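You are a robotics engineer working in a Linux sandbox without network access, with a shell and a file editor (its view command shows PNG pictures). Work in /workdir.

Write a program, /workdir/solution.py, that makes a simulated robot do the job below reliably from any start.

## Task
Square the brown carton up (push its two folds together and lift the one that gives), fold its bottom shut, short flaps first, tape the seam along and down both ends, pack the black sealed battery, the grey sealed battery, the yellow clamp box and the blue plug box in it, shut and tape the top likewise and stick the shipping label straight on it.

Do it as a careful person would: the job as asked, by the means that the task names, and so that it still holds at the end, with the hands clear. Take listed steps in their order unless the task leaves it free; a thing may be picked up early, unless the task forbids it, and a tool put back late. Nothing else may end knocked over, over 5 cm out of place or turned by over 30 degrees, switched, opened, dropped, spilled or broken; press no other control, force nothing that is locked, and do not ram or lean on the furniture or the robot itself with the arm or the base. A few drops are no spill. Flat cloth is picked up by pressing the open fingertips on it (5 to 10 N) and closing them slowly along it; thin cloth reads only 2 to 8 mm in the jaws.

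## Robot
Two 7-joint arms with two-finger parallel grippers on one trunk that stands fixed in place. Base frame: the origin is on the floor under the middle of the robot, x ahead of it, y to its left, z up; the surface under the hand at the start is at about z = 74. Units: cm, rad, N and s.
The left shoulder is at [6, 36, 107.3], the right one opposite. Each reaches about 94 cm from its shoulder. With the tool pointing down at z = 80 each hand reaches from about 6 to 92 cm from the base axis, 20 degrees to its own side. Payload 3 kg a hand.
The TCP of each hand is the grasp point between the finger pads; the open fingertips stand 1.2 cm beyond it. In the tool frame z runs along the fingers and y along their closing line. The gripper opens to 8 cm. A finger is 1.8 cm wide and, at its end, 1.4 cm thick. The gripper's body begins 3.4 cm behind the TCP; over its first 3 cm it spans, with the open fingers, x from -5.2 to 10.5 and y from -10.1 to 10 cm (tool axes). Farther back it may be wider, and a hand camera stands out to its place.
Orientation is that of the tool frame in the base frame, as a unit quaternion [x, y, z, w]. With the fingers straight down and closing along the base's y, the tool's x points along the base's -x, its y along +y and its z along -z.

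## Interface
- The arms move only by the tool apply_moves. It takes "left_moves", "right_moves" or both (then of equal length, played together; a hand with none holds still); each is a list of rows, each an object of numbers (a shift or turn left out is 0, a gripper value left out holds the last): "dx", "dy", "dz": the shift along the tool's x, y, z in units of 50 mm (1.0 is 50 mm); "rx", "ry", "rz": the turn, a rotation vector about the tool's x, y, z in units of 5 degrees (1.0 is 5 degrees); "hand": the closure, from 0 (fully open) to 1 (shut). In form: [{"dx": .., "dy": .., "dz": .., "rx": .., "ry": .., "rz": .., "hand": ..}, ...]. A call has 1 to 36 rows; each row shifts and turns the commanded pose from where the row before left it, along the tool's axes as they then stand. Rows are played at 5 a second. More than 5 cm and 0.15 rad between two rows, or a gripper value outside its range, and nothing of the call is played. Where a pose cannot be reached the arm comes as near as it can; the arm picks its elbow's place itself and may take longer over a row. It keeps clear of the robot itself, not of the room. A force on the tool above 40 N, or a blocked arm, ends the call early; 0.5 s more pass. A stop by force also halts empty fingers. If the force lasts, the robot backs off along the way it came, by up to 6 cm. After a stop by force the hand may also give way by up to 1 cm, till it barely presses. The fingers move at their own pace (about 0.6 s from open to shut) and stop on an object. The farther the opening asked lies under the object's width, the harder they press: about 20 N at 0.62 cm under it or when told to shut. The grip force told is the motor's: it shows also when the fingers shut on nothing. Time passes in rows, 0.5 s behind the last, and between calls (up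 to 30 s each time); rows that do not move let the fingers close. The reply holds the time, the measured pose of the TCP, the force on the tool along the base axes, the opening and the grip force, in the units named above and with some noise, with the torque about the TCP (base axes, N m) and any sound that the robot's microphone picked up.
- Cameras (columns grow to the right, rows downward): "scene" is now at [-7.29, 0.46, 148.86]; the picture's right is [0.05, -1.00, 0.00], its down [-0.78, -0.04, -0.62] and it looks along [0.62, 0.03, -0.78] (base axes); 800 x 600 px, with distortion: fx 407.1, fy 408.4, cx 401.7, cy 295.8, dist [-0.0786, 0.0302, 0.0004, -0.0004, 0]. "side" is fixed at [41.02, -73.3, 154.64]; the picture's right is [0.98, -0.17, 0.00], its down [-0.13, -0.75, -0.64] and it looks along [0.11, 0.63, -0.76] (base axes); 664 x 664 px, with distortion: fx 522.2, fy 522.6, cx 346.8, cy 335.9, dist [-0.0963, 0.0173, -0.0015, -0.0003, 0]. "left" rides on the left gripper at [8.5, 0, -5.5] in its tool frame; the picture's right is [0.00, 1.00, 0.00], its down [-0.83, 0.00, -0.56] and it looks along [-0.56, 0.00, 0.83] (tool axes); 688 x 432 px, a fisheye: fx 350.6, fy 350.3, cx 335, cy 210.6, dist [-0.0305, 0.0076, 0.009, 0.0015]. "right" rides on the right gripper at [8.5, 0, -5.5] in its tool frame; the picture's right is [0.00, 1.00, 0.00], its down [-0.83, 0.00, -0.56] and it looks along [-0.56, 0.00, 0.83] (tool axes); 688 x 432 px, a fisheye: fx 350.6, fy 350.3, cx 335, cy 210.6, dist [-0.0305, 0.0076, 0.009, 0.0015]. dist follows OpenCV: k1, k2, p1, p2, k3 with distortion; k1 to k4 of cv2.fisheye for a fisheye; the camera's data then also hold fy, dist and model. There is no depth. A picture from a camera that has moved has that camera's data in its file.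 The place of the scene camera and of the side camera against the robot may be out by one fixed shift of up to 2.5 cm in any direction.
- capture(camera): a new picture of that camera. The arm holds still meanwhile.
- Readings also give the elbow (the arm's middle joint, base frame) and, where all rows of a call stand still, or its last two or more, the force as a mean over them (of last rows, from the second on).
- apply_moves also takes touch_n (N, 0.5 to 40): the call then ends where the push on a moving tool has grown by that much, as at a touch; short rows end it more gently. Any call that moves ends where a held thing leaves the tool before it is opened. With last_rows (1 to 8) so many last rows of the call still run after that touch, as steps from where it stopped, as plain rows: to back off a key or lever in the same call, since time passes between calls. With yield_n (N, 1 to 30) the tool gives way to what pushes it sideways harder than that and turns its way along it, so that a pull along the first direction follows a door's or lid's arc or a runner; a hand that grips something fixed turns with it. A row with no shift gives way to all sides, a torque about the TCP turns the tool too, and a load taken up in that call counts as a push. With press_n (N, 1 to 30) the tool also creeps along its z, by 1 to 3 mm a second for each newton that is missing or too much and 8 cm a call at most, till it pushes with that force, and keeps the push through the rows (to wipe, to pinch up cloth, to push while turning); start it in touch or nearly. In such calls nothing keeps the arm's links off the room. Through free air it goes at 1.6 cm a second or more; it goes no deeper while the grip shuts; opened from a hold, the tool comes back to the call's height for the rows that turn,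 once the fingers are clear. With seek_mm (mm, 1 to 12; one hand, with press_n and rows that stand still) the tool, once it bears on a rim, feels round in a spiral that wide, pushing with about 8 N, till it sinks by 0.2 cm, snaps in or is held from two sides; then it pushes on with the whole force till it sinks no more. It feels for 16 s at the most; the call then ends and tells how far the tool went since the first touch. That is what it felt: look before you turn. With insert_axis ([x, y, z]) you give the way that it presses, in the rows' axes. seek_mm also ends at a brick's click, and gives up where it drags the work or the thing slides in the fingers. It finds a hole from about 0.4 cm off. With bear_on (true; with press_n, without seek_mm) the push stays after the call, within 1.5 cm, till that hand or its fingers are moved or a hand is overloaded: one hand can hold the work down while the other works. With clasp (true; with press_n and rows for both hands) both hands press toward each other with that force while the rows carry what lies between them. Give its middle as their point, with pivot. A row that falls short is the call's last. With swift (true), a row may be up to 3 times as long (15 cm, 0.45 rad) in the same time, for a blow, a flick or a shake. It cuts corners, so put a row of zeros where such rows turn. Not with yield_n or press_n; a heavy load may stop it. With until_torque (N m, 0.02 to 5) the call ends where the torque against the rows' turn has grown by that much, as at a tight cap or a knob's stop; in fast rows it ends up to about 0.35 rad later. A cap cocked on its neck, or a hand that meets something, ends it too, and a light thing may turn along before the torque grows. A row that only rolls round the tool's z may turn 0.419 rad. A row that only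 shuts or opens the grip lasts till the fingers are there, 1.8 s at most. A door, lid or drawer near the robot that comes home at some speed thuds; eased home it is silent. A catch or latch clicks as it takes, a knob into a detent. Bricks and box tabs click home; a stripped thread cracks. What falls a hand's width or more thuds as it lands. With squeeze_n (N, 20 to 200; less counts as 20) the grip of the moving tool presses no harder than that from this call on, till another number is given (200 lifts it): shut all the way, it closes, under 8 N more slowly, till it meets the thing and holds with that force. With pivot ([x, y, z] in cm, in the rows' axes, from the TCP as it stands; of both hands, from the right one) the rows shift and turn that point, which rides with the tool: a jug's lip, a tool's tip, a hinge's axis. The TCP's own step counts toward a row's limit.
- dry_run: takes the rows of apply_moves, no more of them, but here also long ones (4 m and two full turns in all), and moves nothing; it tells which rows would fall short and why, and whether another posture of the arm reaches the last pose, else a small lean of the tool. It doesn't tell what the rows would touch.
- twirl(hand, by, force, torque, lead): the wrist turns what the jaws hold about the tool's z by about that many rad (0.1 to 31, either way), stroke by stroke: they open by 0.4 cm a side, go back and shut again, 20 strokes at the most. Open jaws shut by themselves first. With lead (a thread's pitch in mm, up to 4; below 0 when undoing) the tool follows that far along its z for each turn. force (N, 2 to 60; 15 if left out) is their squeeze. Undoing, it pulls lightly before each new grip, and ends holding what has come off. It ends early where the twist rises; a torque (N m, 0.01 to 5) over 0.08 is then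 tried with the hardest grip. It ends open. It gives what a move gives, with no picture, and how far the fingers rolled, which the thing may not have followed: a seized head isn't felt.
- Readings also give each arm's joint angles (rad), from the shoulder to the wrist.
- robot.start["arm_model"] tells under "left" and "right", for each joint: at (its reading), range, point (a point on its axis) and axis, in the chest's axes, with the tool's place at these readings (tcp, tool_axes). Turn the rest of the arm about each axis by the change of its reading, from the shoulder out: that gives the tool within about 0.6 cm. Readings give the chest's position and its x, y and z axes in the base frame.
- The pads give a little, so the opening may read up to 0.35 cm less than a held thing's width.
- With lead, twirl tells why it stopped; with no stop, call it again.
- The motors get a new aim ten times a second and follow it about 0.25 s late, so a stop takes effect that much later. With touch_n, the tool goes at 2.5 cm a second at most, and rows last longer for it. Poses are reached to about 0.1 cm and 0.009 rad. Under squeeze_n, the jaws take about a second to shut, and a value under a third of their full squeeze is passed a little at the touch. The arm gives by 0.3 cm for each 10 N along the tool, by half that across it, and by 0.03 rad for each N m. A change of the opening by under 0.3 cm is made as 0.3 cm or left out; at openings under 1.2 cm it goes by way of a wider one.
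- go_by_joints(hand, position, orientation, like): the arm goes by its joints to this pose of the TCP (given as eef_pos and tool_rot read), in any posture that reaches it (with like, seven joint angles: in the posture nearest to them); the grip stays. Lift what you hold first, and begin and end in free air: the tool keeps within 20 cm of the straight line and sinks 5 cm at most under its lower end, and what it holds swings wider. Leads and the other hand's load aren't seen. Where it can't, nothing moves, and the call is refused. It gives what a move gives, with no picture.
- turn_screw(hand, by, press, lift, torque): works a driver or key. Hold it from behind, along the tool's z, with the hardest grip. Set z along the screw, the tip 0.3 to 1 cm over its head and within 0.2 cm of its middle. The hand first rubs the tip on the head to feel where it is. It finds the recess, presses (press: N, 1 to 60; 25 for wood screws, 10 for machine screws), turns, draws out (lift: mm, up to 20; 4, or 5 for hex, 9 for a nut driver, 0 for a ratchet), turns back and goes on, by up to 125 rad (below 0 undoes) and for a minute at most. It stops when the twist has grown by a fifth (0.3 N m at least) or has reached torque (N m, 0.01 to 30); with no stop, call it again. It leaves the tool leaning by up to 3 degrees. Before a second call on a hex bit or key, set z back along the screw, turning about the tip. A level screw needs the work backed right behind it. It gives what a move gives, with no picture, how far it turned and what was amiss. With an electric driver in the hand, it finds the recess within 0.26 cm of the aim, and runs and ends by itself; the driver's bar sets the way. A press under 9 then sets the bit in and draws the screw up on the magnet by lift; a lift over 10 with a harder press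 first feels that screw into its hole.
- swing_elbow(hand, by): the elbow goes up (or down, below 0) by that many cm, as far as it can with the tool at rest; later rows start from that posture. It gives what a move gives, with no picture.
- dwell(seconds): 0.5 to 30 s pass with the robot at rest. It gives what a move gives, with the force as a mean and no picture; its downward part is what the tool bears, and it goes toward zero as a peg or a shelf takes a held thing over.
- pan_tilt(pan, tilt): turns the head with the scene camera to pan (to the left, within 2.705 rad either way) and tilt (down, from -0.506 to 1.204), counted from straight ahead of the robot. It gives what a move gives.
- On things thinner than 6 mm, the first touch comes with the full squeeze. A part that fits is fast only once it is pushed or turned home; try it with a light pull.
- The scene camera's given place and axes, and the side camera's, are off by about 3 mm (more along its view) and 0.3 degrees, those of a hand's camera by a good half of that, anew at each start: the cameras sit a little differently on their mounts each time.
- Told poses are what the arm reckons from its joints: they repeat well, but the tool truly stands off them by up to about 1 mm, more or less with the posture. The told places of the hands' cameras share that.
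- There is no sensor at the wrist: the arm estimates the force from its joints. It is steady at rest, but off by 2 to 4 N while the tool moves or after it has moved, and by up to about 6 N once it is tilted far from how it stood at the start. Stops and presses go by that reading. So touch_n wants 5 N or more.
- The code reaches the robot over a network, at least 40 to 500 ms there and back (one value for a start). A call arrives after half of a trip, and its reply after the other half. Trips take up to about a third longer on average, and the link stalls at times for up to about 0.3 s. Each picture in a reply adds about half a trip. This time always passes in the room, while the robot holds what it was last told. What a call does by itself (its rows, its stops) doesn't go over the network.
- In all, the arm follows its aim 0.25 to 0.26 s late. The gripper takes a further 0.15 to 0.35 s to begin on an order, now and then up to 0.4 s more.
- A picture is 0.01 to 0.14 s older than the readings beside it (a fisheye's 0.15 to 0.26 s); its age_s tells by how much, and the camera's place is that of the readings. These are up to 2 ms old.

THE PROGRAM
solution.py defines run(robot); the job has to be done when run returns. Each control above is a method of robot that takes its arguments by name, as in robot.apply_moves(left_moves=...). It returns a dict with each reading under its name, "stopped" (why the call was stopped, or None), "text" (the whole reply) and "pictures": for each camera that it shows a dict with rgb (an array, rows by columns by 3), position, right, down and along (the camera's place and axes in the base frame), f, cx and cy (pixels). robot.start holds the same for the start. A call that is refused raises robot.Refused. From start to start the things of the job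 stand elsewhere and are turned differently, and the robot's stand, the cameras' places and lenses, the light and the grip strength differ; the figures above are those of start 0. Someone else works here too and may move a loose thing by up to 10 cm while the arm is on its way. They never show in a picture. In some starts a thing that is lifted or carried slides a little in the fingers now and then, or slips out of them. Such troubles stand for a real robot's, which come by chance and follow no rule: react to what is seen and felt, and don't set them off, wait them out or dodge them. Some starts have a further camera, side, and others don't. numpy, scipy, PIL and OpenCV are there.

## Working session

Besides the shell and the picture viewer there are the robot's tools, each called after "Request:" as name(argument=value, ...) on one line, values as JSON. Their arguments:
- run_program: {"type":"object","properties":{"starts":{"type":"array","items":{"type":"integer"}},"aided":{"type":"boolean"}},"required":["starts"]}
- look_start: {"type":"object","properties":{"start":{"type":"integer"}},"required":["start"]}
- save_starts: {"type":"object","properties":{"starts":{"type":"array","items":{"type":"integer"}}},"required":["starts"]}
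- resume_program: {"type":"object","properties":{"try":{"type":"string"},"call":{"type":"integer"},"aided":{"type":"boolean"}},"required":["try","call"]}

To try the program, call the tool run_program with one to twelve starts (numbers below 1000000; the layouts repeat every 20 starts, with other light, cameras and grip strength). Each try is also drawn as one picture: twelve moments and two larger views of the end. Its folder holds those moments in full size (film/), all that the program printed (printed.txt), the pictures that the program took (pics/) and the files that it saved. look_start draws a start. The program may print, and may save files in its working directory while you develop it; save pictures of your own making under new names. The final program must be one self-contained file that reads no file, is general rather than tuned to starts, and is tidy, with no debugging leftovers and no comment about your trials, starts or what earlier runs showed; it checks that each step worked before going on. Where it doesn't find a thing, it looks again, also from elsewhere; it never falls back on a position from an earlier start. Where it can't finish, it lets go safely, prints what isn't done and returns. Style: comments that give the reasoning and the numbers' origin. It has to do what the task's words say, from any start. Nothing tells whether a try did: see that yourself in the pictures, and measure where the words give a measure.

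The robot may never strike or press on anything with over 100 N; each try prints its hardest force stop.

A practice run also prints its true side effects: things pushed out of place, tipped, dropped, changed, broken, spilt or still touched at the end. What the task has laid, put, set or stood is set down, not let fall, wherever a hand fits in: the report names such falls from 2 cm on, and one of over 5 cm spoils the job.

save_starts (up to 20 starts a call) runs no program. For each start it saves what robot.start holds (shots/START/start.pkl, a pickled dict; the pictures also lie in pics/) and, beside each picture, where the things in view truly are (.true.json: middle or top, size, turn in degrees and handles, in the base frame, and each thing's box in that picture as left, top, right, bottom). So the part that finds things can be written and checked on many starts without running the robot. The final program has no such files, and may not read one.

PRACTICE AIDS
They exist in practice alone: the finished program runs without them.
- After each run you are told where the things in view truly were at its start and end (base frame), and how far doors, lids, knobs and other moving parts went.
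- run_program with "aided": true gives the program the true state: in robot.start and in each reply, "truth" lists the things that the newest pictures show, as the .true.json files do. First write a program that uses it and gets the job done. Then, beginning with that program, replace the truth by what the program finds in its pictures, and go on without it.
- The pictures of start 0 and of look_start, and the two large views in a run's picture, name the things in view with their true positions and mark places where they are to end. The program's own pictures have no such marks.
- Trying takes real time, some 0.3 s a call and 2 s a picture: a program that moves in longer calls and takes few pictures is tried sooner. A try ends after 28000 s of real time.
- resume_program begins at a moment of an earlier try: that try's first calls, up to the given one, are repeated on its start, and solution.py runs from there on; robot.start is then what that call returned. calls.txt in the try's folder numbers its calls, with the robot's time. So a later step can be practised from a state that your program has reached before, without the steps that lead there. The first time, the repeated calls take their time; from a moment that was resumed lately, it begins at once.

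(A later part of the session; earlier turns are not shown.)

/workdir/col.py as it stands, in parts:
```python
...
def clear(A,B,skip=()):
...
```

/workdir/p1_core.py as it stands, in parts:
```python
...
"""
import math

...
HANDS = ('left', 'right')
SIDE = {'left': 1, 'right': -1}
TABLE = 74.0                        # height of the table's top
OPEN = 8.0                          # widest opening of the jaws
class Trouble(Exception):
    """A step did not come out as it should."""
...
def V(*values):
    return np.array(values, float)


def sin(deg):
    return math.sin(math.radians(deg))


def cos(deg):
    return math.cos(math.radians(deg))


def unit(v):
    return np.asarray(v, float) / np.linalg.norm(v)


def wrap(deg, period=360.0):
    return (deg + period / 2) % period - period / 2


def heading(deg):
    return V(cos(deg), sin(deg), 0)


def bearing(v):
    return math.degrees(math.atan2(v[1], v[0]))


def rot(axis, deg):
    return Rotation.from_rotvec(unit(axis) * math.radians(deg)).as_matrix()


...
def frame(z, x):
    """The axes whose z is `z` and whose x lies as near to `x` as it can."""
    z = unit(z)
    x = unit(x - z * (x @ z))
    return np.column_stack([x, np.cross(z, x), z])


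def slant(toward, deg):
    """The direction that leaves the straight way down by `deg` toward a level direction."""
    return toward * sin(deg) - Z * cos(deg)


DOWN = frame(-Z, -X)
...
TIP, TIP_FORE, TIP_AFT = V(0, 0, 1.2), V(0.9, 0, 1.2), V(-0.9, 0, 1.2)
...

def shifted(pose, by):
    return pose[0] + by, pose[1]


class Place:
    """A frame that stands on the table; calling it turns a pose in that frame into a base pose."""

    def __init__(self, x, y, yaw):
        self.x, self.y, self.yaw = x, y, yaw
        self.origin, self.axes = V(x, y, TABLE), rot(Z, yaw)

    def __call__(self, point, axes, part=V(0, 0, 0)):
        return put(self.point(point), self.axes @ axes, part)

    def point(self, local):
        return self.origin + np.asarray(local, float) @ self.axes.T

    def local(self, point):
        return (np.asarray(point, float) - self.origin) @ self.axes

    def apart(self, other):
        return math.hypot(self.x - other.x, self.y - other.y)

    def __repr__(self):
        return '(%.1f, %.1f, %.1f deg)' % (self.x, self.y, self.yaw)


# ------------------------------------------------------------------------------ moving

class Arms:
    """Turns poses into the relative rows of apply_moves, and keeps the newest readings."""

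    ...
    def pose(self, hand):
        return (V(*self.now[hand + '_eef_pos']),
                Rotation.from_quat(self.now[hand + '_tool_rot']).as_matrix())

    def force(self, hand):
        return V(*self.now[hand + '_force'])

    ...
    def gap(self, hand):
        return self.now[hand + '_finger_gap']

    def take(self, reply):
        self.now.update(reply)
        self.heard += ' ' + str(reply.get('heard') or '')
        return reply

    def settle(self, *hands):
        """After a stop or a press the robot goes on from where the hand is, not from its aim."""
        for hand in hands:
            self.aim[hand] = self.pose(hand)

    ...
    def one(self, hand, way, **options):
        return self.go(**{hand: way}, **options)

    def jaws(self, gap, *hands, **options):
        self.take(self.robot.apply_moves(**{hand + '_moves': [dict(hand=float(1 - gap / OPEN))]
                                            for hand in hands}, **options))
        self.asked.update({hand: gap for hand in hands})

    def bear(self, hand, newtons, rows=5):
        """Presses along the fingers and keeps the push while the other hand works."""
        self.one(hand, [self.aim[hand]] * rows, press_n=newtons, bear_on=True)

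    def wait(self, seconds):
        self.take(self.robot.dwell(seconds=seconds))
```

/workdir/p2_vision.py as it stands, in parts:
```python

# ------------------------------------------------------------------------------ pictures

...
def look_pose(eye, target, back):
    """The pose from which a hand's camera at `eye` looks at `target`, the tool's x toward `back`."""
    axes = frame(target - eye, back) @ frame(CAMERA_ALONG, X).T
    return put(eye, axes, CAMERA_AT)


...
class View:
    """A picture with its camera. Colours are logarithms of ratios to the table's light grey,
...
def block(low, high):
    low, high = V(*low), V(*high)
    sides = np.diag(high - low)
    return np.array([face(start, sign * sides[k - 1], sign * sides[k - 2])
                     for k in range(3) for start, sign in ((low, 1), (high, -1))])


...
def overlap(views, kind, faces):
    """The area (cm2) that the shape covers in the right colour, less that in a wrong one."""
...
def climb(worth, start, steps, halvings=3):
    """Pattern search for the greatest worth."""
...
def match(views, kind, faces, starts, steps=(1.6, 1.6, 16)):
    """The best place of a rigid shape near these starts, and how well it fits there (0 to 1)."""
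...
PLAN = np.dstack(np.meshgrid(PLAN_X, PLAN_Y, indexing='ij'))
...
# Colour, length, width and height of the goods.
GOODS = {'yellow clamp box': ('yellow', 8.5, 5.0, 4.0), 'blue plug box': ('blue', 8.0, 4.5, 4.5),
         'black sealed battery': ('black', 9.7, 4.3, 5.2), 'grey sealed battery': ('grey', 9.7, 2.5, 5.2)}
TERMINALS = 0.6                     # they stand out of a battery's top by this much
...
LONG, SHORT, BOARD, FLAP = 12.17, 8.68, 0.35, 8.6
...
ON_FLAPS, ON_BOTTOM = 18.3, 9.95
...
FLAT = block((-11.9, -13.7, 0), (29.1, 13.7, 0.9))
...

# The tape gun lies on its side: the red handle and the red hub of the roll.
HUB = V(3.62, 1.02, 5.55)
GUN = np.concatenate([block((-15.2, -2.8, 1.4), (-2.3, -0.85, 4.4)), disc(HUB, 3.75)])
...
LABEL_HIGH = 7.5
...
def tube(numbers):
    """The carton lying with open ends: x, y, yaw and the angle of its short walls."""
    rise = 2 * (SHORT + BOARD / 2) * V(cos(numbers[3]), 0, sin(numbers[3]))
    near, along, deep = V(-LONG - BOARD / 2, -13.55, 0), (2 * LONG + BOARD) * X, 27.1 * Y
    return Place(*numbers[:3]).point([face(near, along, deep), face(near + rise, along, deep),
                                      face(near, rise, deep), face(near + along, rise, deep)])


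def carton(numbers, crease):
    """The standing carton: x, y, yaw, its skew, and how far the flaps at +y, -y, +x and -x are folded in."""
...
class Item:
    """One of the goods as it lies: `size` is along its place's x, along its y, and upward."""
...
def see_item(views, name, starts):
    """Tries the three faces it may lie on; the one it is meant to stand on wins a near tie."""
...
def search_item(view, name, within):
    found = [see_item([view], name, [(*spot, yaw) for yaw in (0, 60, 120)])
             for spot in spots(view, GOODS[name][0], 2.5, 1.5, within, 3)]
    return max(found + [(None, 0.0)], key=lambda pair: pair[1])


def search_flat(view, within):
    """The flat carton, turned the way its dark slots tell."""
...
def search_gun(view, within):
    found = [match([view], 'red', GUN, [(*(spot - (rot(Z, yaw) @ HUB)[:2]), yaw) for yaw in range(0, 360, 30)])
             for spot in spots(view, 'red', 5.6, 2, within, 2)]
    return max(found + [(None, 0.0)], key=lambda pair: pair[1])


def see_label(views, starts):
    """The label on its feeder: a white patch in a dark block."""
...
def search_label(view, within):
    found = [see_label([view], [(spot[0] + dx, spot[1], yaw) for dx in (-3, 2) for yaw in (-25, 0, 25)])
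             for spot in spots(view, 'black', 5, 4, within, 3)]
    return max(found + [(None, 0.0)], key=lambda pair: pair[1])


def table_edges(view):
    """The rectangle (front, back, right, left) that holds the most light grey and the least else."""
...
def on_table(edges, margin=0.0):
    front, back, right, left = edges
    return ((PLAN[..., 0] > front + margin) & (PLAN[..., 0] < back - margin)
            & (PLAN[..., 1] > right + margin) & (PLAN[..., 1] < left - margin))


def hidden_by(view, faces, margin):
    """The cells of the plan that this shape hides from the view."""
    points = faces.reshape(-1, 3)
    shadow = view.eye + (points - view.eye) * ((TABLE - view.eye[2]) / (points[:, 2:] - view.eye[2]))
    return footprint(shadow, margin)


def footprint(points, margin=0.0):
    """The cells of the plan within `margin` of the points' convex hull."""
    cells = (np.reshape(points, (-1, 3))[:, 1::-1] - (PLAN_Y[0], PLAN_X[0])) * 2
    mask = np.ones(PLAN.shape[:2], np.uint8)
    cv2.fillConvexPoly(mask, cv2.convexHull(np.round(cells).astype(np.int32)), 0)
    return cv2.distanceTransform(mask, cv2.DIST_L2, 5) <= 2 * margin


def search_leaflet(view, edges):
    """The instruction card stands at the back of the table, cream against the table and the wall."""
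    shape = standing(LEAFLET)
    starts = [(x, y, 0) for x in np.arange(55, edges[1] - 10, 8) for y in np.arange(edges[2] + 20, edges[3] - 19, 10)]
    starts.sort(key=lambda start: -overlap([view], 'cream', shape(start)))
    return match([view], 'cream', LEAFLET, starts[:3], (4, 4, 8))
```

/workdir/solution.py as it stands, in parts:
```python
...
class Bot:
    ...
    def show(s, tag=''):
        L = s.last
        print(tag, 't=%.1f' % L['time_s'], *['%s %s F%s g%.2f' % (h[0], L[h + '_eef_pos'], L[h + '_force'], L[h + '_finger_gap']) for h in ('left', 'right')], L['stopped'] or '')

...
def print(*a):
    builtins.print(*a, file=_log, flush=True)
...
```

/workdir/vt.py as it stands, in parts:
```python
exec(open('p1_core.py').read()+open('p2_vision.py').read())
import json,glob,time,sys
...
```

```bash
cd /workdir && python3 - <<'E'
s=open('p1_core.py').read()
s=s.replace('''def shifted(pose, by):
    return pose[0] + by, pose[1]
''','''def shifted(pose, by):
    return pose[0] + by, pose[1]


def backed(pose, by):
    return shifted(pose, -by * pose[1][:, 2])


def rolled(hand, deg):
    """Fingers down, and the camera turned outward from the robot's side by `deg`.

    The last joint allows about -90 to 190.
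    """
    return frame(-Z, heading(180 - SIDE[hand] * deg))


def swing_and_roll(hand, axes):
    """Splits an orientation into its slant (a rotation vector) and its outward roll."""
    about = np.cross(-Z, axes[:, 2])
    swing = about / (np.linalg.norm(about) + 1e-9) * math.acos(np.clip(-axes[2, 2], -1, 1))
    x = Rotation.from_rotvec(-swing).apply(axes[:, 0].copy())
    return swing, wrap(SIDE[hand] * (180 - bearing(x)) - 50) + 50


def way_over(hand, start, goal, height):
    """Up to that height over the table, across and down; the wrist rolls the way it can."""
    up, over = (V(p[0], p[1], max(p[2], TABLE + height)) for p in (start[0], goal[0]))
    (swing, roll), (swing_to, roll_to) = (swing_and_roll(hand, pose[1]) for pose in (start, goal))
    halfway = Rotation.from_rotvec((swing + swing_to) / 2).as_matrix() @ rolled(hand, (roll + roll_to) / 2)
    return [(up, start[1]), ((up + over) / 2, halfway), (over, goal[1]), goal]
''')
s=s.replace('''    def jaws(self''','''    def travel(self, height, gap=None, **goals):
        self.go(**{hand: way_over(hand, self.aim[hand], goal, height) for hand, goal in goals.items()}, gap=gap)
        self.settle(*goals)

    def reaches(self, hand, way):
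        rows = self.rows(self.aim[hand], [(*pose, None) for pose in way])
        return not any('fall short' in key for key in self.robot.dry_run(**{hand + '_moves': rows}))

    def jaws(self''')
open('p1_core.py','w').write(s)
E
cat > p3_job.py <<'E'


# ------------------------------------------------------------------------------ room on the table
# A solid is a box (origin, axes, low corner, high corner); what moves among them is a cloud of points.

def solid(place, low, high, lean=0):
    return place.origin, place.axes @ rot(Y, lean), V(*low), V(*high)


def cloud(*boxes):
    """Points no more than 1.5 cm apart that fill these boxes."""
    return np.concatenate([np.stack(np.meshgrid(*[np.linspace(a, b, math.ceil((b - a) / 1.5) + 1)
                                                  for a, b in zip(low, high)]), -1).reshape(-1, 3)
                           for low, high in boxes])


def clearance(points, solids):
    least = 99.0
    for origin, axes, low, high in solids:
        local = (points - origin) @ axes
        out = np.maximum(low - local, local - high)
        least = min(least, (np.linalg.norm(np.maximum(out, 0), axis=1) + np.minimum(out.max(1), 0)).min())
    return least


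def corners(solids):
    return np.concatenate([origin + block(low, high).reshape(-1, 3) @ axes.T for origin, axes, low, high in solids])


def hand_cloud(pose, gap):
    """Fingers, their roots, the body, the camera with its bracket, and the wrist."""
    half = gap / 2
    return pose[0] + cloud(((-0.9, half, -2.1), (0.9, half + 1.4, 1.2)), ((-0.9, -half - 1.4, -2.1), (0.9, -half, 1.2)),
                           ((-1, -half - 2.6, -3.4), (1, half + 2.6, -2.1)), ((-2, -10.3, -8), (2, 10.3, -3.4)),
                           ((-5.2, -1.5, -8.5), (10.7, 1.5, -5)), ((-4.4, -4.4, -18), (4.4, 4.4, -11))) @ pose[1].T


# What the carton and the hands fill while it is squared and stood up (in the flat's frame),
# and while it is folded, taped and turned over (in the standing carton's).
SQUARING_ROOM = cloud(((-25, -14, 0), (29.5, 14, 1)), ((29, -11, 4), (35, 11, 10)), ((35, -3, 5), (38, 3, 10)),
                      ((-31, -10, 2), (-25, 10, 8)))
WORKING_ROOM = cloud(((-15, -13, 0), (15, 13, 7)), ((-11, -24, 3), (11, 24, 7)), ((13, -3, 4), (17, 3, 10)),
                     ((17, -3, 10), (25.5, 3, 21)))
FLAT_CLOUD = cloud(((-12, -13.7, 0.5), (29.1, 13.7, 0.5)))
SHOULDER = V(6, 36, 107.3)          # of the left arm, which handles the goods
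EASY_REACH = 71                     # 9 cm under the arm's reach with the fingers down

GRIP_DEPTH = 0.5                    # a shallow grip keeps the hand's body high in the narrow carton
FLOOR = 2 * BOARD                   # two layers of flaps
# The goods stand side by side across the carton. The hand is nearly as wide as the carton is long,
# so each is set down near the middle and shoved toward an end by the shut fingers, which then
# open as far as there is room. Name, end, the hand's lean, and that opening (None: no shove).
PACKING = (('yellow clamp box', 1, 0, OPEN), ('blue plug box', -1, 18, OPEN),
           ('black sealed battery', -1, 18, 0), ('grey sealed battery', 1, 0, None))
PACK_Y = -2.65                      # the hand's camera and its other side both clear the long walls

GUN_GRIP = V(-5.5, -1.83, 2.95)     # on the handle, next to the roll
ROLLER = V(-19.7, -3.15, 0)         # the gun's roller in the tool's axes
ROLLER_RADIUS = 1.3
LABEL_AT = V(0, -4.2, 0)            # on one long flap, half a centimetre from the edge


class Job:
    def __init__(self, robot):
        self.robot, self.arms = robot, Arms(robot)
        self.shift = V(0, 0, 0)     # how far the scene camera stands off its told place
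        self.edges = self.flat = self.gun = self.label = self.leaflet = None
        self.items = {}             # the goods that are still on the table
        self.start = self.station = None        # where the flat is squared, and where the carton is worked on
        self.box, self.crease = None, ON_FLAPS

    # -------------------------------------------------------------------------- looking

    def view(self, camera):
        data = self.arms.take(self.robot.capture(camera=camera))['pictures'][camera]
        if camera == 'scene':
            return View(data, self.shift)
        return View(data, hand=(self.arms.pose(camera)[1], self.arms.gap(camera)))

    def park(self):
        """High and wide, where the arms hide nothing from the scene camera."""
        self.arms.travel(36, OPEN, **{hand: (V(42, 42 * SIDE[hand], TABLE + 36), rolled(hand, 45)) for hand in HANDS})

    def watch(self, middle, hands=HANDS):
        """Pictures from both sides, 45 degrees from above, with the fingers 8 cm over the tallest flap."""
        self.arms.travel(34, OPEN, **{hand: look_pose(V(min(middle[0], 58) - 8, np.clip(middle[1], -8, 14) + 27 * SIDE[hand],
                                                        TABLE + 44), middle, SIDE[hand] * Y) for hand in hands})
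        return [self.view(hand) for hand in hands]

    def look_around(self):
        """Pictures from one place after another, for as long as the caller wants more."""
        self.park()
        yield self.view('scene')
        for hand, y in (('left', 30), ('right', -28), ('left', 5), ('left', 55), ('right', -52)):
            self.arms.travel(36, **{hand: look_pose(V(45, y, TABLE + 46), V(60, y, TABLE), -X)})
            yield self.view(hand)
            self.park()

    def find(self, name, search, first=None, least=0.55):
        """Searches the first picture and, if the thing doesn't fit well there, further ones."""
        best, best_fit = None, 0.0
        for view in itertools.chain([first] if first else [], self.look_around()):
            found, fit = search(view)
            if fit >= least:
                return found
            if fit > best_fit:
                best, best_fit = found, fit
        if best_fit < 0.7 * least:
            raise Trouble('the %s was not found' % name)
        return best

    def fixtures(self):
        """The things that have to stay where they are."""
        solids = []
        if self.gun:
            solids += [solid(self.gun, (-15.4, -3.1, 0), (-1.6, -0.6, 4.5)), solid(self.gun, (-1.6, -4.3, 0), (9, 6.3, 5.8)),
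                       solid(self.gun, (9, -6.3, 0), (15.4, 1, 5.8))]
        if self.label:
            solids.append(solid(self.label, (-5.7, -5.9, 0), (8.3, 5.9, LABEL_HIGH)))
        if self.leaflet:
            solids.append(solid(self.leaflet, (0, -21, 0), (12, 21, 31), lean=30.6))
        return solids

    def goods(self, but=None):
        return [solid(item.place, -V(*item.size) * (0.5, 0.5, 0), V(*item.size) * (0.5, 0.5, 1) + TERMINALS * Z)
                for name, item in self.items.items() if name != but]

    def find_item(self, name, first=None):
        def search(view):
            within = on_table(self.edges, 1)
            for thing in self.fixtures()[:4]:
                within &= ~hidden_by(view, corners([thing]), 1)
            return search_item(view, name, within)

        self.items[name] = self.find(name, search, first, 0.5)

    def find_flat(self, first=None):
        self.flat = self.find('carton', lambda view: search_flat(view, on_table(self.edges, -8)), first, 0.4)

    def see_flat(self):
        for _ in range(2):
            views = self.watch(self.flat.point(FLAT.mean((0, 1))))
            place, fit = match(views, 'brown', FLAT, [(self.flat.x, self.flat.y, self.flat.yaw)], (3, 3, 8))
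            if fit > 0.5:
                self.flat = place
                return
            self.find_flat()
        raise Trouble('the flat carton was not seen clearly')

    def see_tube(self):
        """Updates the place of the lying carton, and returns the angle of its short walls."""
        views = self.watch(self.flat.point(6 * Z))
        rough = max((climb(lambda p: overlap(views, 'brown', tube(p)), (self.flat.x, self.flat.y, self.flat.yaw, angle),
                           (2, 2, 6, 10), 2) for angle in (10, 55, 90)), key=lambda found: found[1])[0]
        numbers, fit = refine(views, 'brown', tube, rough, (2, 2, 8, 10))
        if fit < 0.4:
            raise Trouble('the opened carton was not seen clearly')
        self.flat = Place(*numbers[:3])
        return numbers[3]

    def see_box(self, flaps=(0, 0, 0, 0), views=None):
        """Updates the place of the standing carton, and returns how far its flaps are folded in."""
        def shape(numbers):
            return carton(numbers, self.crease)

        views = views or self.watch(self.box.point(self.crease * Z))
        start = (self.box.x, self.box.y, self.box.yaw, 0, *flaps)
        rough = climb(lambda p: overlap(views, 'brown', shape(p)), start, (2, 2, 6, 0, 0, 0, 0, 0), 2)[0]
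        numbers, fit = refine(views, 'brown', shape, rough, (2, 2, 8, 3, 12, 12, 12, 12), (2, 1.2, 0.8, 0.5, 0.35))
        if fit < 0.45:
            raise Trouble('the carton does not stand as it should')
        self.box = Place(*numbers[:3])
        return numbers[4:]

    def survey(self):
        self.arms.take(self.robot.pan_tilt(pan=0.0, tilt=0.9))
        self.park()
        scene = self.view('scene')
        self.edges = self.find('table', lambda view: (table_edges(view), float(table_edges(view) is not None)), scene)
        self.find_flat(scene)
        rough = self.flat
        self.see_flat()
        # The hands' cameras stand where they are told to, so the carton shows the scene camera's shift.
        faces = self.flat.point(FLAT)
        shift, fit = refine([scene], 'brown', lambda p: faces - p, self.flat.origin - rough.origin, (3, 3, 3),
                            (3, 2, 1, 0.6, 0.4))
        if fit > 0.4 and np.linalg.norm(shift) < 4:
            self.shift, scene.eye = shift, scene.eye + shift
            self.edges = table_edges(scene) or self.edges
        self.gun = self.find('tape gun', lambda view: search_gun(view, on_table(self.edges, 1)), scene)
        self.label = self.find('label', lambda view: search_label(view, on_table(self.edges, 1)), scene)
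        leaflet, fit = search_leaflet(scene, self.edges)
        # If the card isn't made out, the hands keep off the strip at the table's back where it could stand.
        self.leaflet = leaflet if fit > 0.3 else Place(self.edges[1] - 30, 0, 0)
        for name in GOODS:
            self.find_item(name, scene)

    # -------------------------------------------------------------------------- handling the goods

    def choose_grip(self, name):
        """The grip from above with the least slant that is in reach and clear of everything else."""
        item, ways = self.items[name], []
        middle = item.place.point((item.size[2] - GRIP_DEPTH) * Z)
        outward = np.sign(item.place.local(middle + middle - SHOULDER)[:2] + 1e-9)
        others = self.fixtures() + self.goods(but=name)
        for pitch, lean, end in itertools.product((0, 16, 30, -16), (0, 12), (1, -1)):
            axes = item.place.axes @ rot(Y, -pitch * outward[0]) @ rot(X, lean * outward[1]) @ frame(-Z, end * X)
            roll = swing_and_roll('left', axes)[1]
            room = clearance(hand_cloud((middle, axes), item.size[1] + 2.4), others)
            if -60 < roll < 165 and room > -0.3:
                ways.append((abs(pitch) + 2 * lean + abs(roll - 45) / 20 + 40 * max(0, 1 - room), (middle, axes)))
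        for _, grip in sorted(ways, key=lambda way: way[0]):
            if self.arms.reaches('left', way_over('left', self.arms.aim['left'], backed(grip, 11), 16) + [grip]):
                return grip
        raise Trouble('the %s cannot be reached' % name)

    def still_there(self, name):
        """Looks with the left hand's camera; if the item has gone, finds it anew."""
        view, before = self.view('left'), self.items[name].place
        item, fit = see_item([view], name, [(before.x, before.y, before.yaw)])
        if fit < 0.55:
            self.find_item(name, view)
            return False
        item.place = Place(item.place.x, item.place.y, before.yaw + wrap(item.place.yaw - before.yaw, 180))
        self.items[name] = item
        return item.place.apart(before) < 2.5 and abs(item.place.yaw - before.yaw) < 15

    def holds(self, item):
        return abs(self.arms.gap('left') - item.size[1]) < 0.7

    def pick(self, name, height):
        """Takes an item with the left hand and lifts it; returns the grip in the item's own frame."""
        for _ in range(6):
            grip, before = self.choose_grip(name), self.items[name].place
            self.arms.travel(height, OPEN, left=backed(grip, 11))
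            if not self.still_there(name):
                continue
            item = self.items[name]
            local = V(0, 0, item.size[2] - GRIP_DEPTH), before.axes.T @ grip[1]
            grip = item.place(*local)
            self.arms.go(left=backed(grip, 4.5), gap=min(OPEN, item.size[1] + 2.4))
            if not self.arms.go(left=grip, step=0.5, touch_n=12):
                self.arms.jaws(0, 'left', squeeze_n=60)
                if self.holds(item):
                    self.arms.go(left=shifted(grip, 8 * Z), step=2)
                    if self.holds(item):
                        return local
            self.arms.jaws(min(OPEN, item.size[1] + 2.4), 'left')
            self.arms.go(left=backed(grip, 11))
        raise Trouble('the %s could not be picked up' % name)

    def kept_free(self, route=()):
        """The cells of the plan that the carton and the hands need."""
        busy = footprint(self.station.point(WORKING_ROOM), 1.5)
        if self.box is None:
            busy |= footprint(self.start.point(SQUARING_ROOM), 1.5)
            busy |= footprint(self.start.point(cloud(((-14, -16, 0), (14, 16, 0)))), 1)
        for place in route:
            busy |= footprint(place.point(FLAT), 2)
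        return busy

    def free_spots(self, name, busy):
        """Places left of the station, clear of all else, where the open fingers fit round the item."""
        long, wide = self.items[name].size[:2]
        bodies = ~on_table(self.edges, 2)
        for thing in self.fixtures() + self.goods(but=name):
            bodies |= footprint(corners([thing]))
        busy = busy | bodies
        for other in self.items.values():
            if other.name != name:
                busy |= footprint(other.place.point([(0, side * (other.size[1] / 2 + 3.5), 0) for side in (1, -1)]), 1)
        near = (np.linalg.norm(PLAN - SHOULDER[:2], axis=2) < EASY_REACH) & (PLAN[..., 1] > self.station.y + 17)
        near &= PLAN[..., 0] > 32   # nearer than that the elbow is folded to its stop
        spots = []
        for yaw in (0, 90):
            free = near.copy()
            for mask, size in ((busy, (long + 1.5, wide + 1.5)), (bodies, (4, wide + 8))):
                cells = np.ceil(2 * V(*size)).astype(int)[::1 if yaw == 0 else -1]
                free &= cv2.dilate(mask.astype(np.uint8), np.ones(cells, np.uint8)) == 0
            spots += [Place(x, y, yaw) for x, y in PLAN[::2, ::2][free[::2, ::2]]]
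        # Filling up from the corner next to the station leaves the most room for the next one.
        return sorted(spots, key=lambda spot: math.hypot(spot.x - self.station.x - 10, spot.y - self.station.y - 25))

    def set_aside(self, name, local, busy):
        item, others = self.items[name], self.fixtures() + self.goods(but=name)
        tried = []
        for spot in self.free_spots(name, busy):
            for place in (spot, Place(spot.x, spot.y, spot.yaw + 180)):
                grip = place(*local)
                if (not -60 < swing_and_roll('left', grip[1])[1] < 135
                        or any(place.apart(other) < 4 and place.yaw == other.yaw for other in tried)):
                    continue
                tried.append(place)
                way = way_over('left', self.arms.aim['left'], shifted(grip, 2 * Z), 13 if self.box is None else 27)
                if clearance(hand_cloud(grip, item.size[1] + 2.4), others) < 0.8 or not self.arms.reaches('left', way):
                    continue
                self.arms.go(left=way, step=3.5)
                if self.holds(item):
                    self.arms.go(left=grip, step=0.4, touch_n=10)
                    self.arms.jaws(min(OPEN, item.size[1] + 2.4), 'left')
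                    self.arms.go(left=shifted(grip, 8 * Z))
                    item.place = place
                else:
                    self.find_item(name)
                return
        self.arms.go(left=item.place(*local), step=0.5, touch_n=10)
        self.arms.jaws(OPEN, 'left')
        raise Trouble('there is no room for the %s' % name)

    # -------------------------------------------------------------------------- making room

    def choose_station(self):
        """Both arms work best 52 cm ahead and a little to the left; the fixtures may ask for more."""
        fixtures = self.fixtures()

        def first_clear(places, room):
            rooms = [min(1.0, clearance(place.point(room), fixtures)) for place in places]
            return places[int(np.argmax(rooms))]

        xs = [x for x in (52, 51, 50, 49, 48) if x > self.edges[0] + 14] or [self.edges[0] + 14]
        self.station = first_clear([Place(x, y, 0) for y in range(7, 15) for x in xs], WORKING_ROOM)
        self.start = first_clear([Place(self.station.x, y, -90) for y in range(13, 26)], SQUARING_ROOM)

    def drag_route(self):
        """The flat's way to its start, bowed as little as it takes to pass the fixtures and stay on the table."""
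        fixtures, (front, back, _, _) = self.fixtures(), self.edges
        turn = wrap(self.start.yaw - self.flat.yaw)

        def route(bow):
            return [Place(*(self.flat.origin * (1 - t) + self.start.origin * t + bow * sin(180 * t))[:2],
                          self.flat.yaw + turn * t) for t in np.linspace(0, 1, 13)]

        def cost(bow):
            places = route(bow)[1:]
            tight = sum(max(0, 1.5 - clearance(place.point(FLAT_CLOUD), fixtures)) for place in places)
            over = sum(max(0, front + 6 - x, x - 76) for place in places for x in place.point([-9 * X, 11 * X])[:, 0])
            return np.linalg.norm(bow) + 20 * (tight + over)

        return route(min((V(x, y, 0) for x in range(-9, 10, 3) for y in range(-3, 19, 3)), key=cost))

    def clear_way(self, route):
        """Moves the goods out of the carton's way, and to where the left hand can later take them."""
        busy = self.kept_free(route)

        def in_the_way(item):
            return ((footprint(item.faces()) & busy).any() or item.place.y < self.station.y + 17
                    or np.linalg.norm((item.place.origin - SHOULDER)[:2]) > EASY_REACH + 4)

        for moved in range(10):
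            names = [name for name, item in self.items.items() if in_the_way(item)]
            if not names:
                return moved
            # Those on the left go first, since they may stand where the others are to go.
            name = max(names, key=lambda name: self.items[name].place.y)
            self.set_aside(name, self.pick(name, 16), busy)
        raise Trouble('the goods could not be moved out of the way')

    def drag(self, route):
        """Both hands press on the flat with about 8 N and slide it, 55 degrees at most with one hold."""
        route = [place for place in route if abs(place.yaw - self.flat.yaw) <= 55]
        yaw = wrap(route[len(route) // 2].yaw)
        ahead = 1 if abs(wrap(yaw + 90)) < 120 else -1      # the left hand takes the point that lies further left
        line = wrap(yaw + 90 * (1 - ahead) + 90) - 90
        # The cameras point away from each other, unless that asks too much of a wrist.
        axes = {'left': frame(-Z, ahead * (-X if line > -135 else X)), 'right': frame(-Z, ahead * (X if line < -45 else -X))}
        spots = {hand: V(1 - 10 * ahead * SIDE[hand], 0, 0) for hand in HANDS}
        self.arms.travel(22, OPEN, **{hand: self.flat(spots[hand] + 3.2 * Z, axes[hand]) for hand in HANDS})
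        for hand in HANDS:
            self.arms.one(hand, self.flat(spots[hand] + 1.0 * Z, axes[hand]), step=0.3, touch_n=7)
            spots[hand][2] = min(self.arms.pose(hand)[0][2] - TABLE, 2.6) - 0.35
        self.arms.go(**{hand: [place(spots[hand], axes[hand]) for place in route] for hand in HANDS}, step=1.5, turn=3)
        self.arms.go(**{hand: shifted(self.arms.aim[hand], 3 * Z) for hand in HANDS}, step=1.5)
        self.flat = route[-1]

    def lay_out_flat(self):
        for _ in range(7):
            self.choose_station()
            route = self.drag_route()
            if self.clear_way(route):
                self.see_flat()
            elif self.flat.apart(self.start) < 1.5 and abs(wrap(self.flat.yaw + 90)) < 3:
                return
            else:
                self.drag(route)
                self.see_flat()
        raise Trouble('the flat carton could not be moved into place')

    # -------------------------------------------------------------------------- squaring

    def push_folds(self, angle):
        """The left fingers stop the lower fold, the right ones push the upper one and lift it.

        Folded card springs back by about 42 degrees if it has been held a while, and by far more
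        if not, so the walls are held at 135 degrees before they are let go at 90.
        """
        flat, arms = self.flat, self.arms

        def stop(lean, u=-12.5, high=0.12):
            return flat(V(u, 0, high + 1.8 * sin(lean)), frame(slant(X, lean), -X), TIP_AFT)

        def pusher(u, high, lean=12):
            return flat(V(u, 0, high), frame(slant(-X, lean), -X), TIP_FORE)

        def on_fold(deg, rise, squeeze):
            """Where the upper fold lies at that angle (the walls are 24 and 17 long between their creases)."""
            reach = V(24 + 17 * cos(deg), 0, 17 * sin(deg))
            u, _, high = rot(Y, -rise) @ (reach - squeeze * unit(reach))
            return pusher(u - 12.6, high + 0.48, 12 - 0.17 * max(0, deg - 40))

        if angle < 15:
            arms.travel(16, 6.4, left=stop(5, -13.4, 1.2), right=pusher(30.6, 2))
            arms.go(left=[stop(5, -13.4), stop(5, -12.3)], right=[pusher(30.4, 1.1), pusher(29.6, 1.1)], step=1)
            arms.go(right=[on_fold(*point) for point in ((2, 0, 0), (2, 0, 0.4), (4, 0.5, 0.7), (8, 1, 0.7), (14, 2, 0.6),
                                                         (22, 2, 0.4), (30, 2, 0.3))], step=0.5)
        else:
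            arms.travel(26, 6.4, left=stop(28, -15, 1.2), right=on_fold(angle - 5, 0, -3))
            arms.go(left=stop(28), right=on_fold(angle - 5, 0, -1), step=1)
        # The left hand leans away as its wall comes up.
        rest = [point for point in ((40, 1, 12), (50, 1, 20), (60, 1, 26), (70, 0.7, 28), (76, 0.4, 28), (81, 0, 28))
                if point[0] > angle]
        arms.go(left=[stop(lean if angle < 15 else 28) for _, _, lean in rest],
                right=[on_fold(deg, rise, 0) for deg, rise, _ in rest], step=1.5, turn=5)
        expected = arms.aim['right'][0][2]
        arms.bear('right', 10, rows=4)
        held = arms.aim['right']
        arms.go(left=[stop(28, -14, 1), stop(20, -30, 22)], step=3, turn=7)
        if held[0][2] < expected - 1.2:                     # the fingers found no carton under them
            return

        def arc(deg, lift):
            return shifted(held, flat.axes @ V(17 * (cos(deg) - cos(81)), 0, 17 * (sin(deg) - sin(81)) + lift))

        arms.go(right=[arc(deg, 0.15 * (deg > 100)) for deg in (*range(85, 131, 5), 132)], step=1.5)
        arms.wait(12)
        arms.go(right=[arc(deg, 0.25) for deg in range(130, 89, -5)] + [arc(90, 0.6), arc(90, 1.2), arc(90, 3)], step=1.5)

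    def square(self):
        angle = 0
        for _ in range(4):
            if angle < 15:
                self.lay_out_flat()
            self.push_folds(angle)
            angle = self.see_tube()
            if 80 < angle < 105:
                return
            if angle < 15:
                self.see_flat()
        raise Trouble('the carton does not stay square')

    def turn_over(self, place, half, wide, below, above, rolls, slopes):
        """Clasps the carton between the open fingertips and turns it about the place's y.

        The walls are `half` from the middle; the carton reaches `wide` ahead and behind, and
        `below` and `above` the hands. The hands roll and slope from the first number to the second.
        """
        arms, whole = self.arms, rolls[1] - rolls[0]

        def hands(deg, off, lift):
            slope = slopes[0] + (slopes[1] - slopes[0]) * deg / whole
            high = wide * sin(deg) + max(below * cos(deg), -above * cos(deg)) + lift
            return {hand: place(V(0, side * (half + off + 0.9 * abs(sin(slope))), high),
                                rot(Y, rolls[0] + deg) @ frame(-side * Y, Z) @ rot(Y, -slope), TIP)
                    for hand, side in SIDE.items()}

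        def squeeze():
            return (arms.force('left') - arms.force('right')) @ place.axes[:, 1] / 2

        arms.travel(32, 7.2, **hands(0, 5.5, 5))
        arms.go(**hands(0, 1.0, 0), step=2)
        free, off = squeeze(), -0.4                         # each arm gives 0.4 cm to 13 N
        for _ in range(4):
            arms.go(**hands(0, off, 0), step=0.4)
            if squeeze() - free > 8:
                break
            off -= 0.2
        else:
            arms.go(**hands(0, 5.5, 5), step=2)
            raise Trouble('the hands did not get hold of the carton')
        poses = [hands(deg, off, 1.3) for deg in range(0, whole + 1, 15)]
        arms.go(**{hand: [pose[hand] for pose in poses] for hand in HANDS}, step=2, turn=5)
        poses = [hands(whole, off, 0.1), hands(whole, 0.8, 0.1)]
        arms.go(**{hand: [pose[hand] for pose in poses] for hand in HANDS}, step=0.4)
        arms.go(**hands(whole, 5.5, 5), step=2)

    def stand_up(self):
        """A quarter turn brings the bottom's flaps, which point at the robot, to the top."""
        flat = self.flat
        self.turn_over(Place(flat.x, flat.y, flat.yaw + 90), 12.35, 13.6, 8.85, 8.85, (-20, 70), (15, 15))
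        self.box, self.crease = flat, ON_FLAPS
        self.see_box()

    def turn_upright(self):
        self.turn_over(self.box, 8.85, 12.35, 11.2, 7.6, (-180, 0), (-30, 22))
        self.crease = ON_BOTTOM
        self.see_box()

    # -------------------------------------------------------------------------- folding

    def on_long_flap(self, side, x, out=0, radius=6.9, box=None):
        """The pose that pinches a long flap, which leans out by that angle."""
        turn = rot(X, -side * out)
        return (box or self.box)(V(x, side * SHORT, self.crease + BOARD) + radius * turn @ Z, turn @ DOWN)

    def pinch(self, hand, x, out):
        side = SIDE[hand]
        self.arms.travel(self.crease + 14, 4.5, **{hand: self.on_long_flap(side, x, out, 12)})
        self.arms.one(hand, self.on_long_flap(side, x, out), step=1.5)
        self.arms.jaws(0, hand, squeeze_n=60)
        if not 0.1 < self.arms.gap(hand) < 0.8:
            self.arms.jaws(4.5, hand)
            raise Trouble('the fingers missed a flap')

    def spread_flap(self, hold):
        """The left hand slides the carton onto the station by one long flap and steadies it. The
        right one bends the other flap outward, so that it stays out of the way, and holds it at `hold`."""
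        arms, box, station = self.arms, self.box, self.station
        self.pinch('left', 0, 0)
        turn = wrap(station.yaw - box.yaw)
        route = [Place(*(box.origin * (1 - t) + station.origin * t)[:2], box.yaw + turn * t) for t in np.linspace(0, 1, 7)]
        arms.go(left=[self.on_long_flap(1, 0, box=place) for place in route[1:]], step=2, turn=5)
        self.box = station
        self.pinch('right', -8, 0)
        arms.go(right=[self.on_long_flap(-1, -8, out) for out in (16, 32, 48, 64)], step=1, turn=4)
        arms.wait(6)
        arms.go(right=[self.on_long_flap(-1, -8, out) for out in ((64 + hold) / 2, hold)], step=1, turn=4)
        arms.jaws(3.2, 'left')
        arms.go(left=self.on_long_flap(1, 0, 0, 14))

    def release_flap(self, hold):
        self.arms.go(right=[self.on_long_flap(-1, -8, out) for out in ((hold + 34) / 2, 34)], step=1, turn=4)
        self.arms.jaws(3.2, 'right')
        self.arms.go(right=self.on_long_flap(-1, -8, 34, 14))

    def fold(self):
        """Folds the short flaps in and the long ones over them.

        The carton is light, so a flap is led by a fingertip on its edge: that push goes down into
        the table, where one against its face would tip the carton. Each is held a moment to set.
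        """
        spread = self.see_box((0, -32, 0, 0))[1]
        arms, box, short, long = self.arms, self.box, self.crease, self.crease + BOARD

        def short_edge(end, deg, radius=FLAP, dz=0):
            return box(V(end * (LONG - radius * sin(deg)), 0, short + radius * cos(deg) + dz), frame(slant(Y, 20), Y), TIP_AFT)

        def on_both_short(high, y=-2.8):
            return box(V(0, y, short + high), frame(slant(Y, 25), Y), TIP_AFT)

        def left_edge(deg, radius=FLAP, dz=-0.3):
            return box(V(-9.5, SHORT - radius * sin(deg), long + radius * cos(deg) + dz),
                       frame(slant(heading(-35), 20), -heading(-35)), TIP_FORE)

        def on_left_flap(high, y):
            return box(V(-2, y, long + BOARD / 2 + high), frame(slant(-Y, 30), Y), TIP_FORE)

        def behind_right_flap(deg, radius):
            return box(V(4, radius * sin(deg) - SHORT - BOARD / 2 * cos(deg), long + radius * cos(deg) + BOARD / 2 * sin(deg)),
                       frame(slant(Y, 50), Y), TIP_FORE if deg < 40 else TIP_AFT)

        arms.travel(short + 16, 0, left=box(V(-4, 24, short + 18), rolled('left', 45)), right=short_edge(1, 0, 12))
        for end in (1, -1):
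            arms.go(right=[short_edge(end, 0, 12), short_edge(end, 0, 9.3)], step=3)
            arms.go(right=[short_edge(end, deg, dz=-0.3) for deg in (0, 5, 10, 20, 30, 45, 60, 75, 90, 100, 108)], step=0.8)
            arms.wait(3)
            arms.go(right=[short_edge(end, *point) for point in ((90,), (70,), (50, 10), (30, 13))], step=1.5)
        # The open fingers hold both short flaps down until the left long one has come over them.
        arms.go(right=[on_both_short(12), on_both_short(5)], gap=OPEN, step=3)
        arms.go(right=on_both_short(-0.2), step=1)
        arms.go(left=[left_edge(0, 13), left_edge(0, 9.5)], step=3)
        arms.go(left=[left_edge(deg) for deg in (0, 5, 10, 20, 30, 44)], step=0.8)
        out = min(-50, spread - 16)
        arms.go(right=[on_both_short(6, -4.8), on_both_short(14, -10.8), behind_right_flap(out, 14)], step=4)
        arms.jaws(2.4, 'right')
        arms.go(left=[left_edge(deg) for deg in (52, 60, 70, 80)] + [left_edge(89, 8.4, 0.1)],
                right=[behind_right_flap(out, radius) for radius in (14, 14, 14, 10, 7.2)], step=0.8)
        arms.wait(4)
        # The left hand moves onto its flap's face and presses the carton down while the last flap is pushed over.
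        arms.go(left=[left_edge(70, FLAP, 0.2), left_edge(50, 9, 0.3), left_edge(40, 13), on_left_flap(11, 6),
                      on_left_flap(6, 3.5)], step=3)
        arms.go(left=[on_left_flap(3, 3.5), on_left_flap(0.2, 3)], step=0.8)
        arms.bear('left', 8)
        arms.go(right=[behind_right_flap(deg, 6.8 if deg < 50 else 6) for deg in (-35, -15, 0, 15, 30, 45, 60, 75, 88)], step=1)
        arms.wait(6)
        arms.settle('left')
        arms.go(left=[on_left_flap(*point) for point in ((1, 3), (3, 3.5), (6, 5), (9, 7), (12, 9))],
                right=[behind_right_flap(*point) for point in ((70, 6), (52, 6), (30, 7), (10, 10), (0, 16))], step=2)
        if min(self.see_box((50, 50, 89, 89))[:2]) < 35:
            raise Trouble('the long flaps do not stay folded')

    def fold_bottom(self):
        self.spread_flap(34)
        self.release_flap(34)
        self.fold()

    # -------------------------------------------------------------------------- taping

    def take_gun(self):
        arms = self.arms
        for _ in range(5):
            # Tilted toward the roll, the camera has the handle and the hub in one picture.
            arms.travel(self.crease + 12, OPEN, right=look_pose(self.gun.point((-14, -2, 30)), self.gun.point((-4, -1, 3)),
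                                                                -self.gun.axes[:, 0]))
            view, before = self.view('right'), self.gun
            place, fit = match([view], 'red', GUN, [(before.x, before.y, before.yaw)])
            self.gun = place if fit > 0.55 else self.find('tape gun', lambda view: search_gun(view, on_table(self.edges)), view)
            if fit <= 0.55 or place.apart(before) > 3:
                continue
            grip = self.gun(GUN_GRIP, DOWN)
            arms.travel(12, 6, right=shifted(grip, 4 * Z))
            if not arms.go(right=grip, step=0.5, touch_n=12):
                arms.jaws(0, 'right', squeeze_n=200)
                if abs(arms.gap('right') - 2.2) < 0.5:
                    return
                arms.jaws(6, 'right')
            arms.go(right=shifted(grip, 10 * Z))
        raise Trouble('the tape gun could not be picked up')

    def return_gun(self):
        grip = self.gun(GUN_GRIP, DOWN)
        self.arms.go(right=[shifted(grip, 30 * Z), shifted(grip, 2 * Z)], step=3.5)
        self.arms.go(right=grip, step=0.4, touch_n=10)
        self.arms.jaws(4.8, 'right')
        self.arms.go(right=shifted(grip, 12 * Z))

    def roller(self, x, high, lean, y=0):
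        """The pose with the roller there; `lean` turns the handle from upright toward the robot."""
        return self.box(V(x, y, high), frame(Y, V(-sin(lean), 0, cos(lean))), ROLLER)

    def roller_at(self):
        position, axes = self.arms.pose('right')
        return self.box.local(position + axes @ ROLLER)

    def feel(self, start, toward, lean, give):
        """Steps the roller toward the carton until it lags its aim by `give`, and returns that aim.

        The wrist's give is a finer gauge than the force that the arm estimates.
        """
        def lag():
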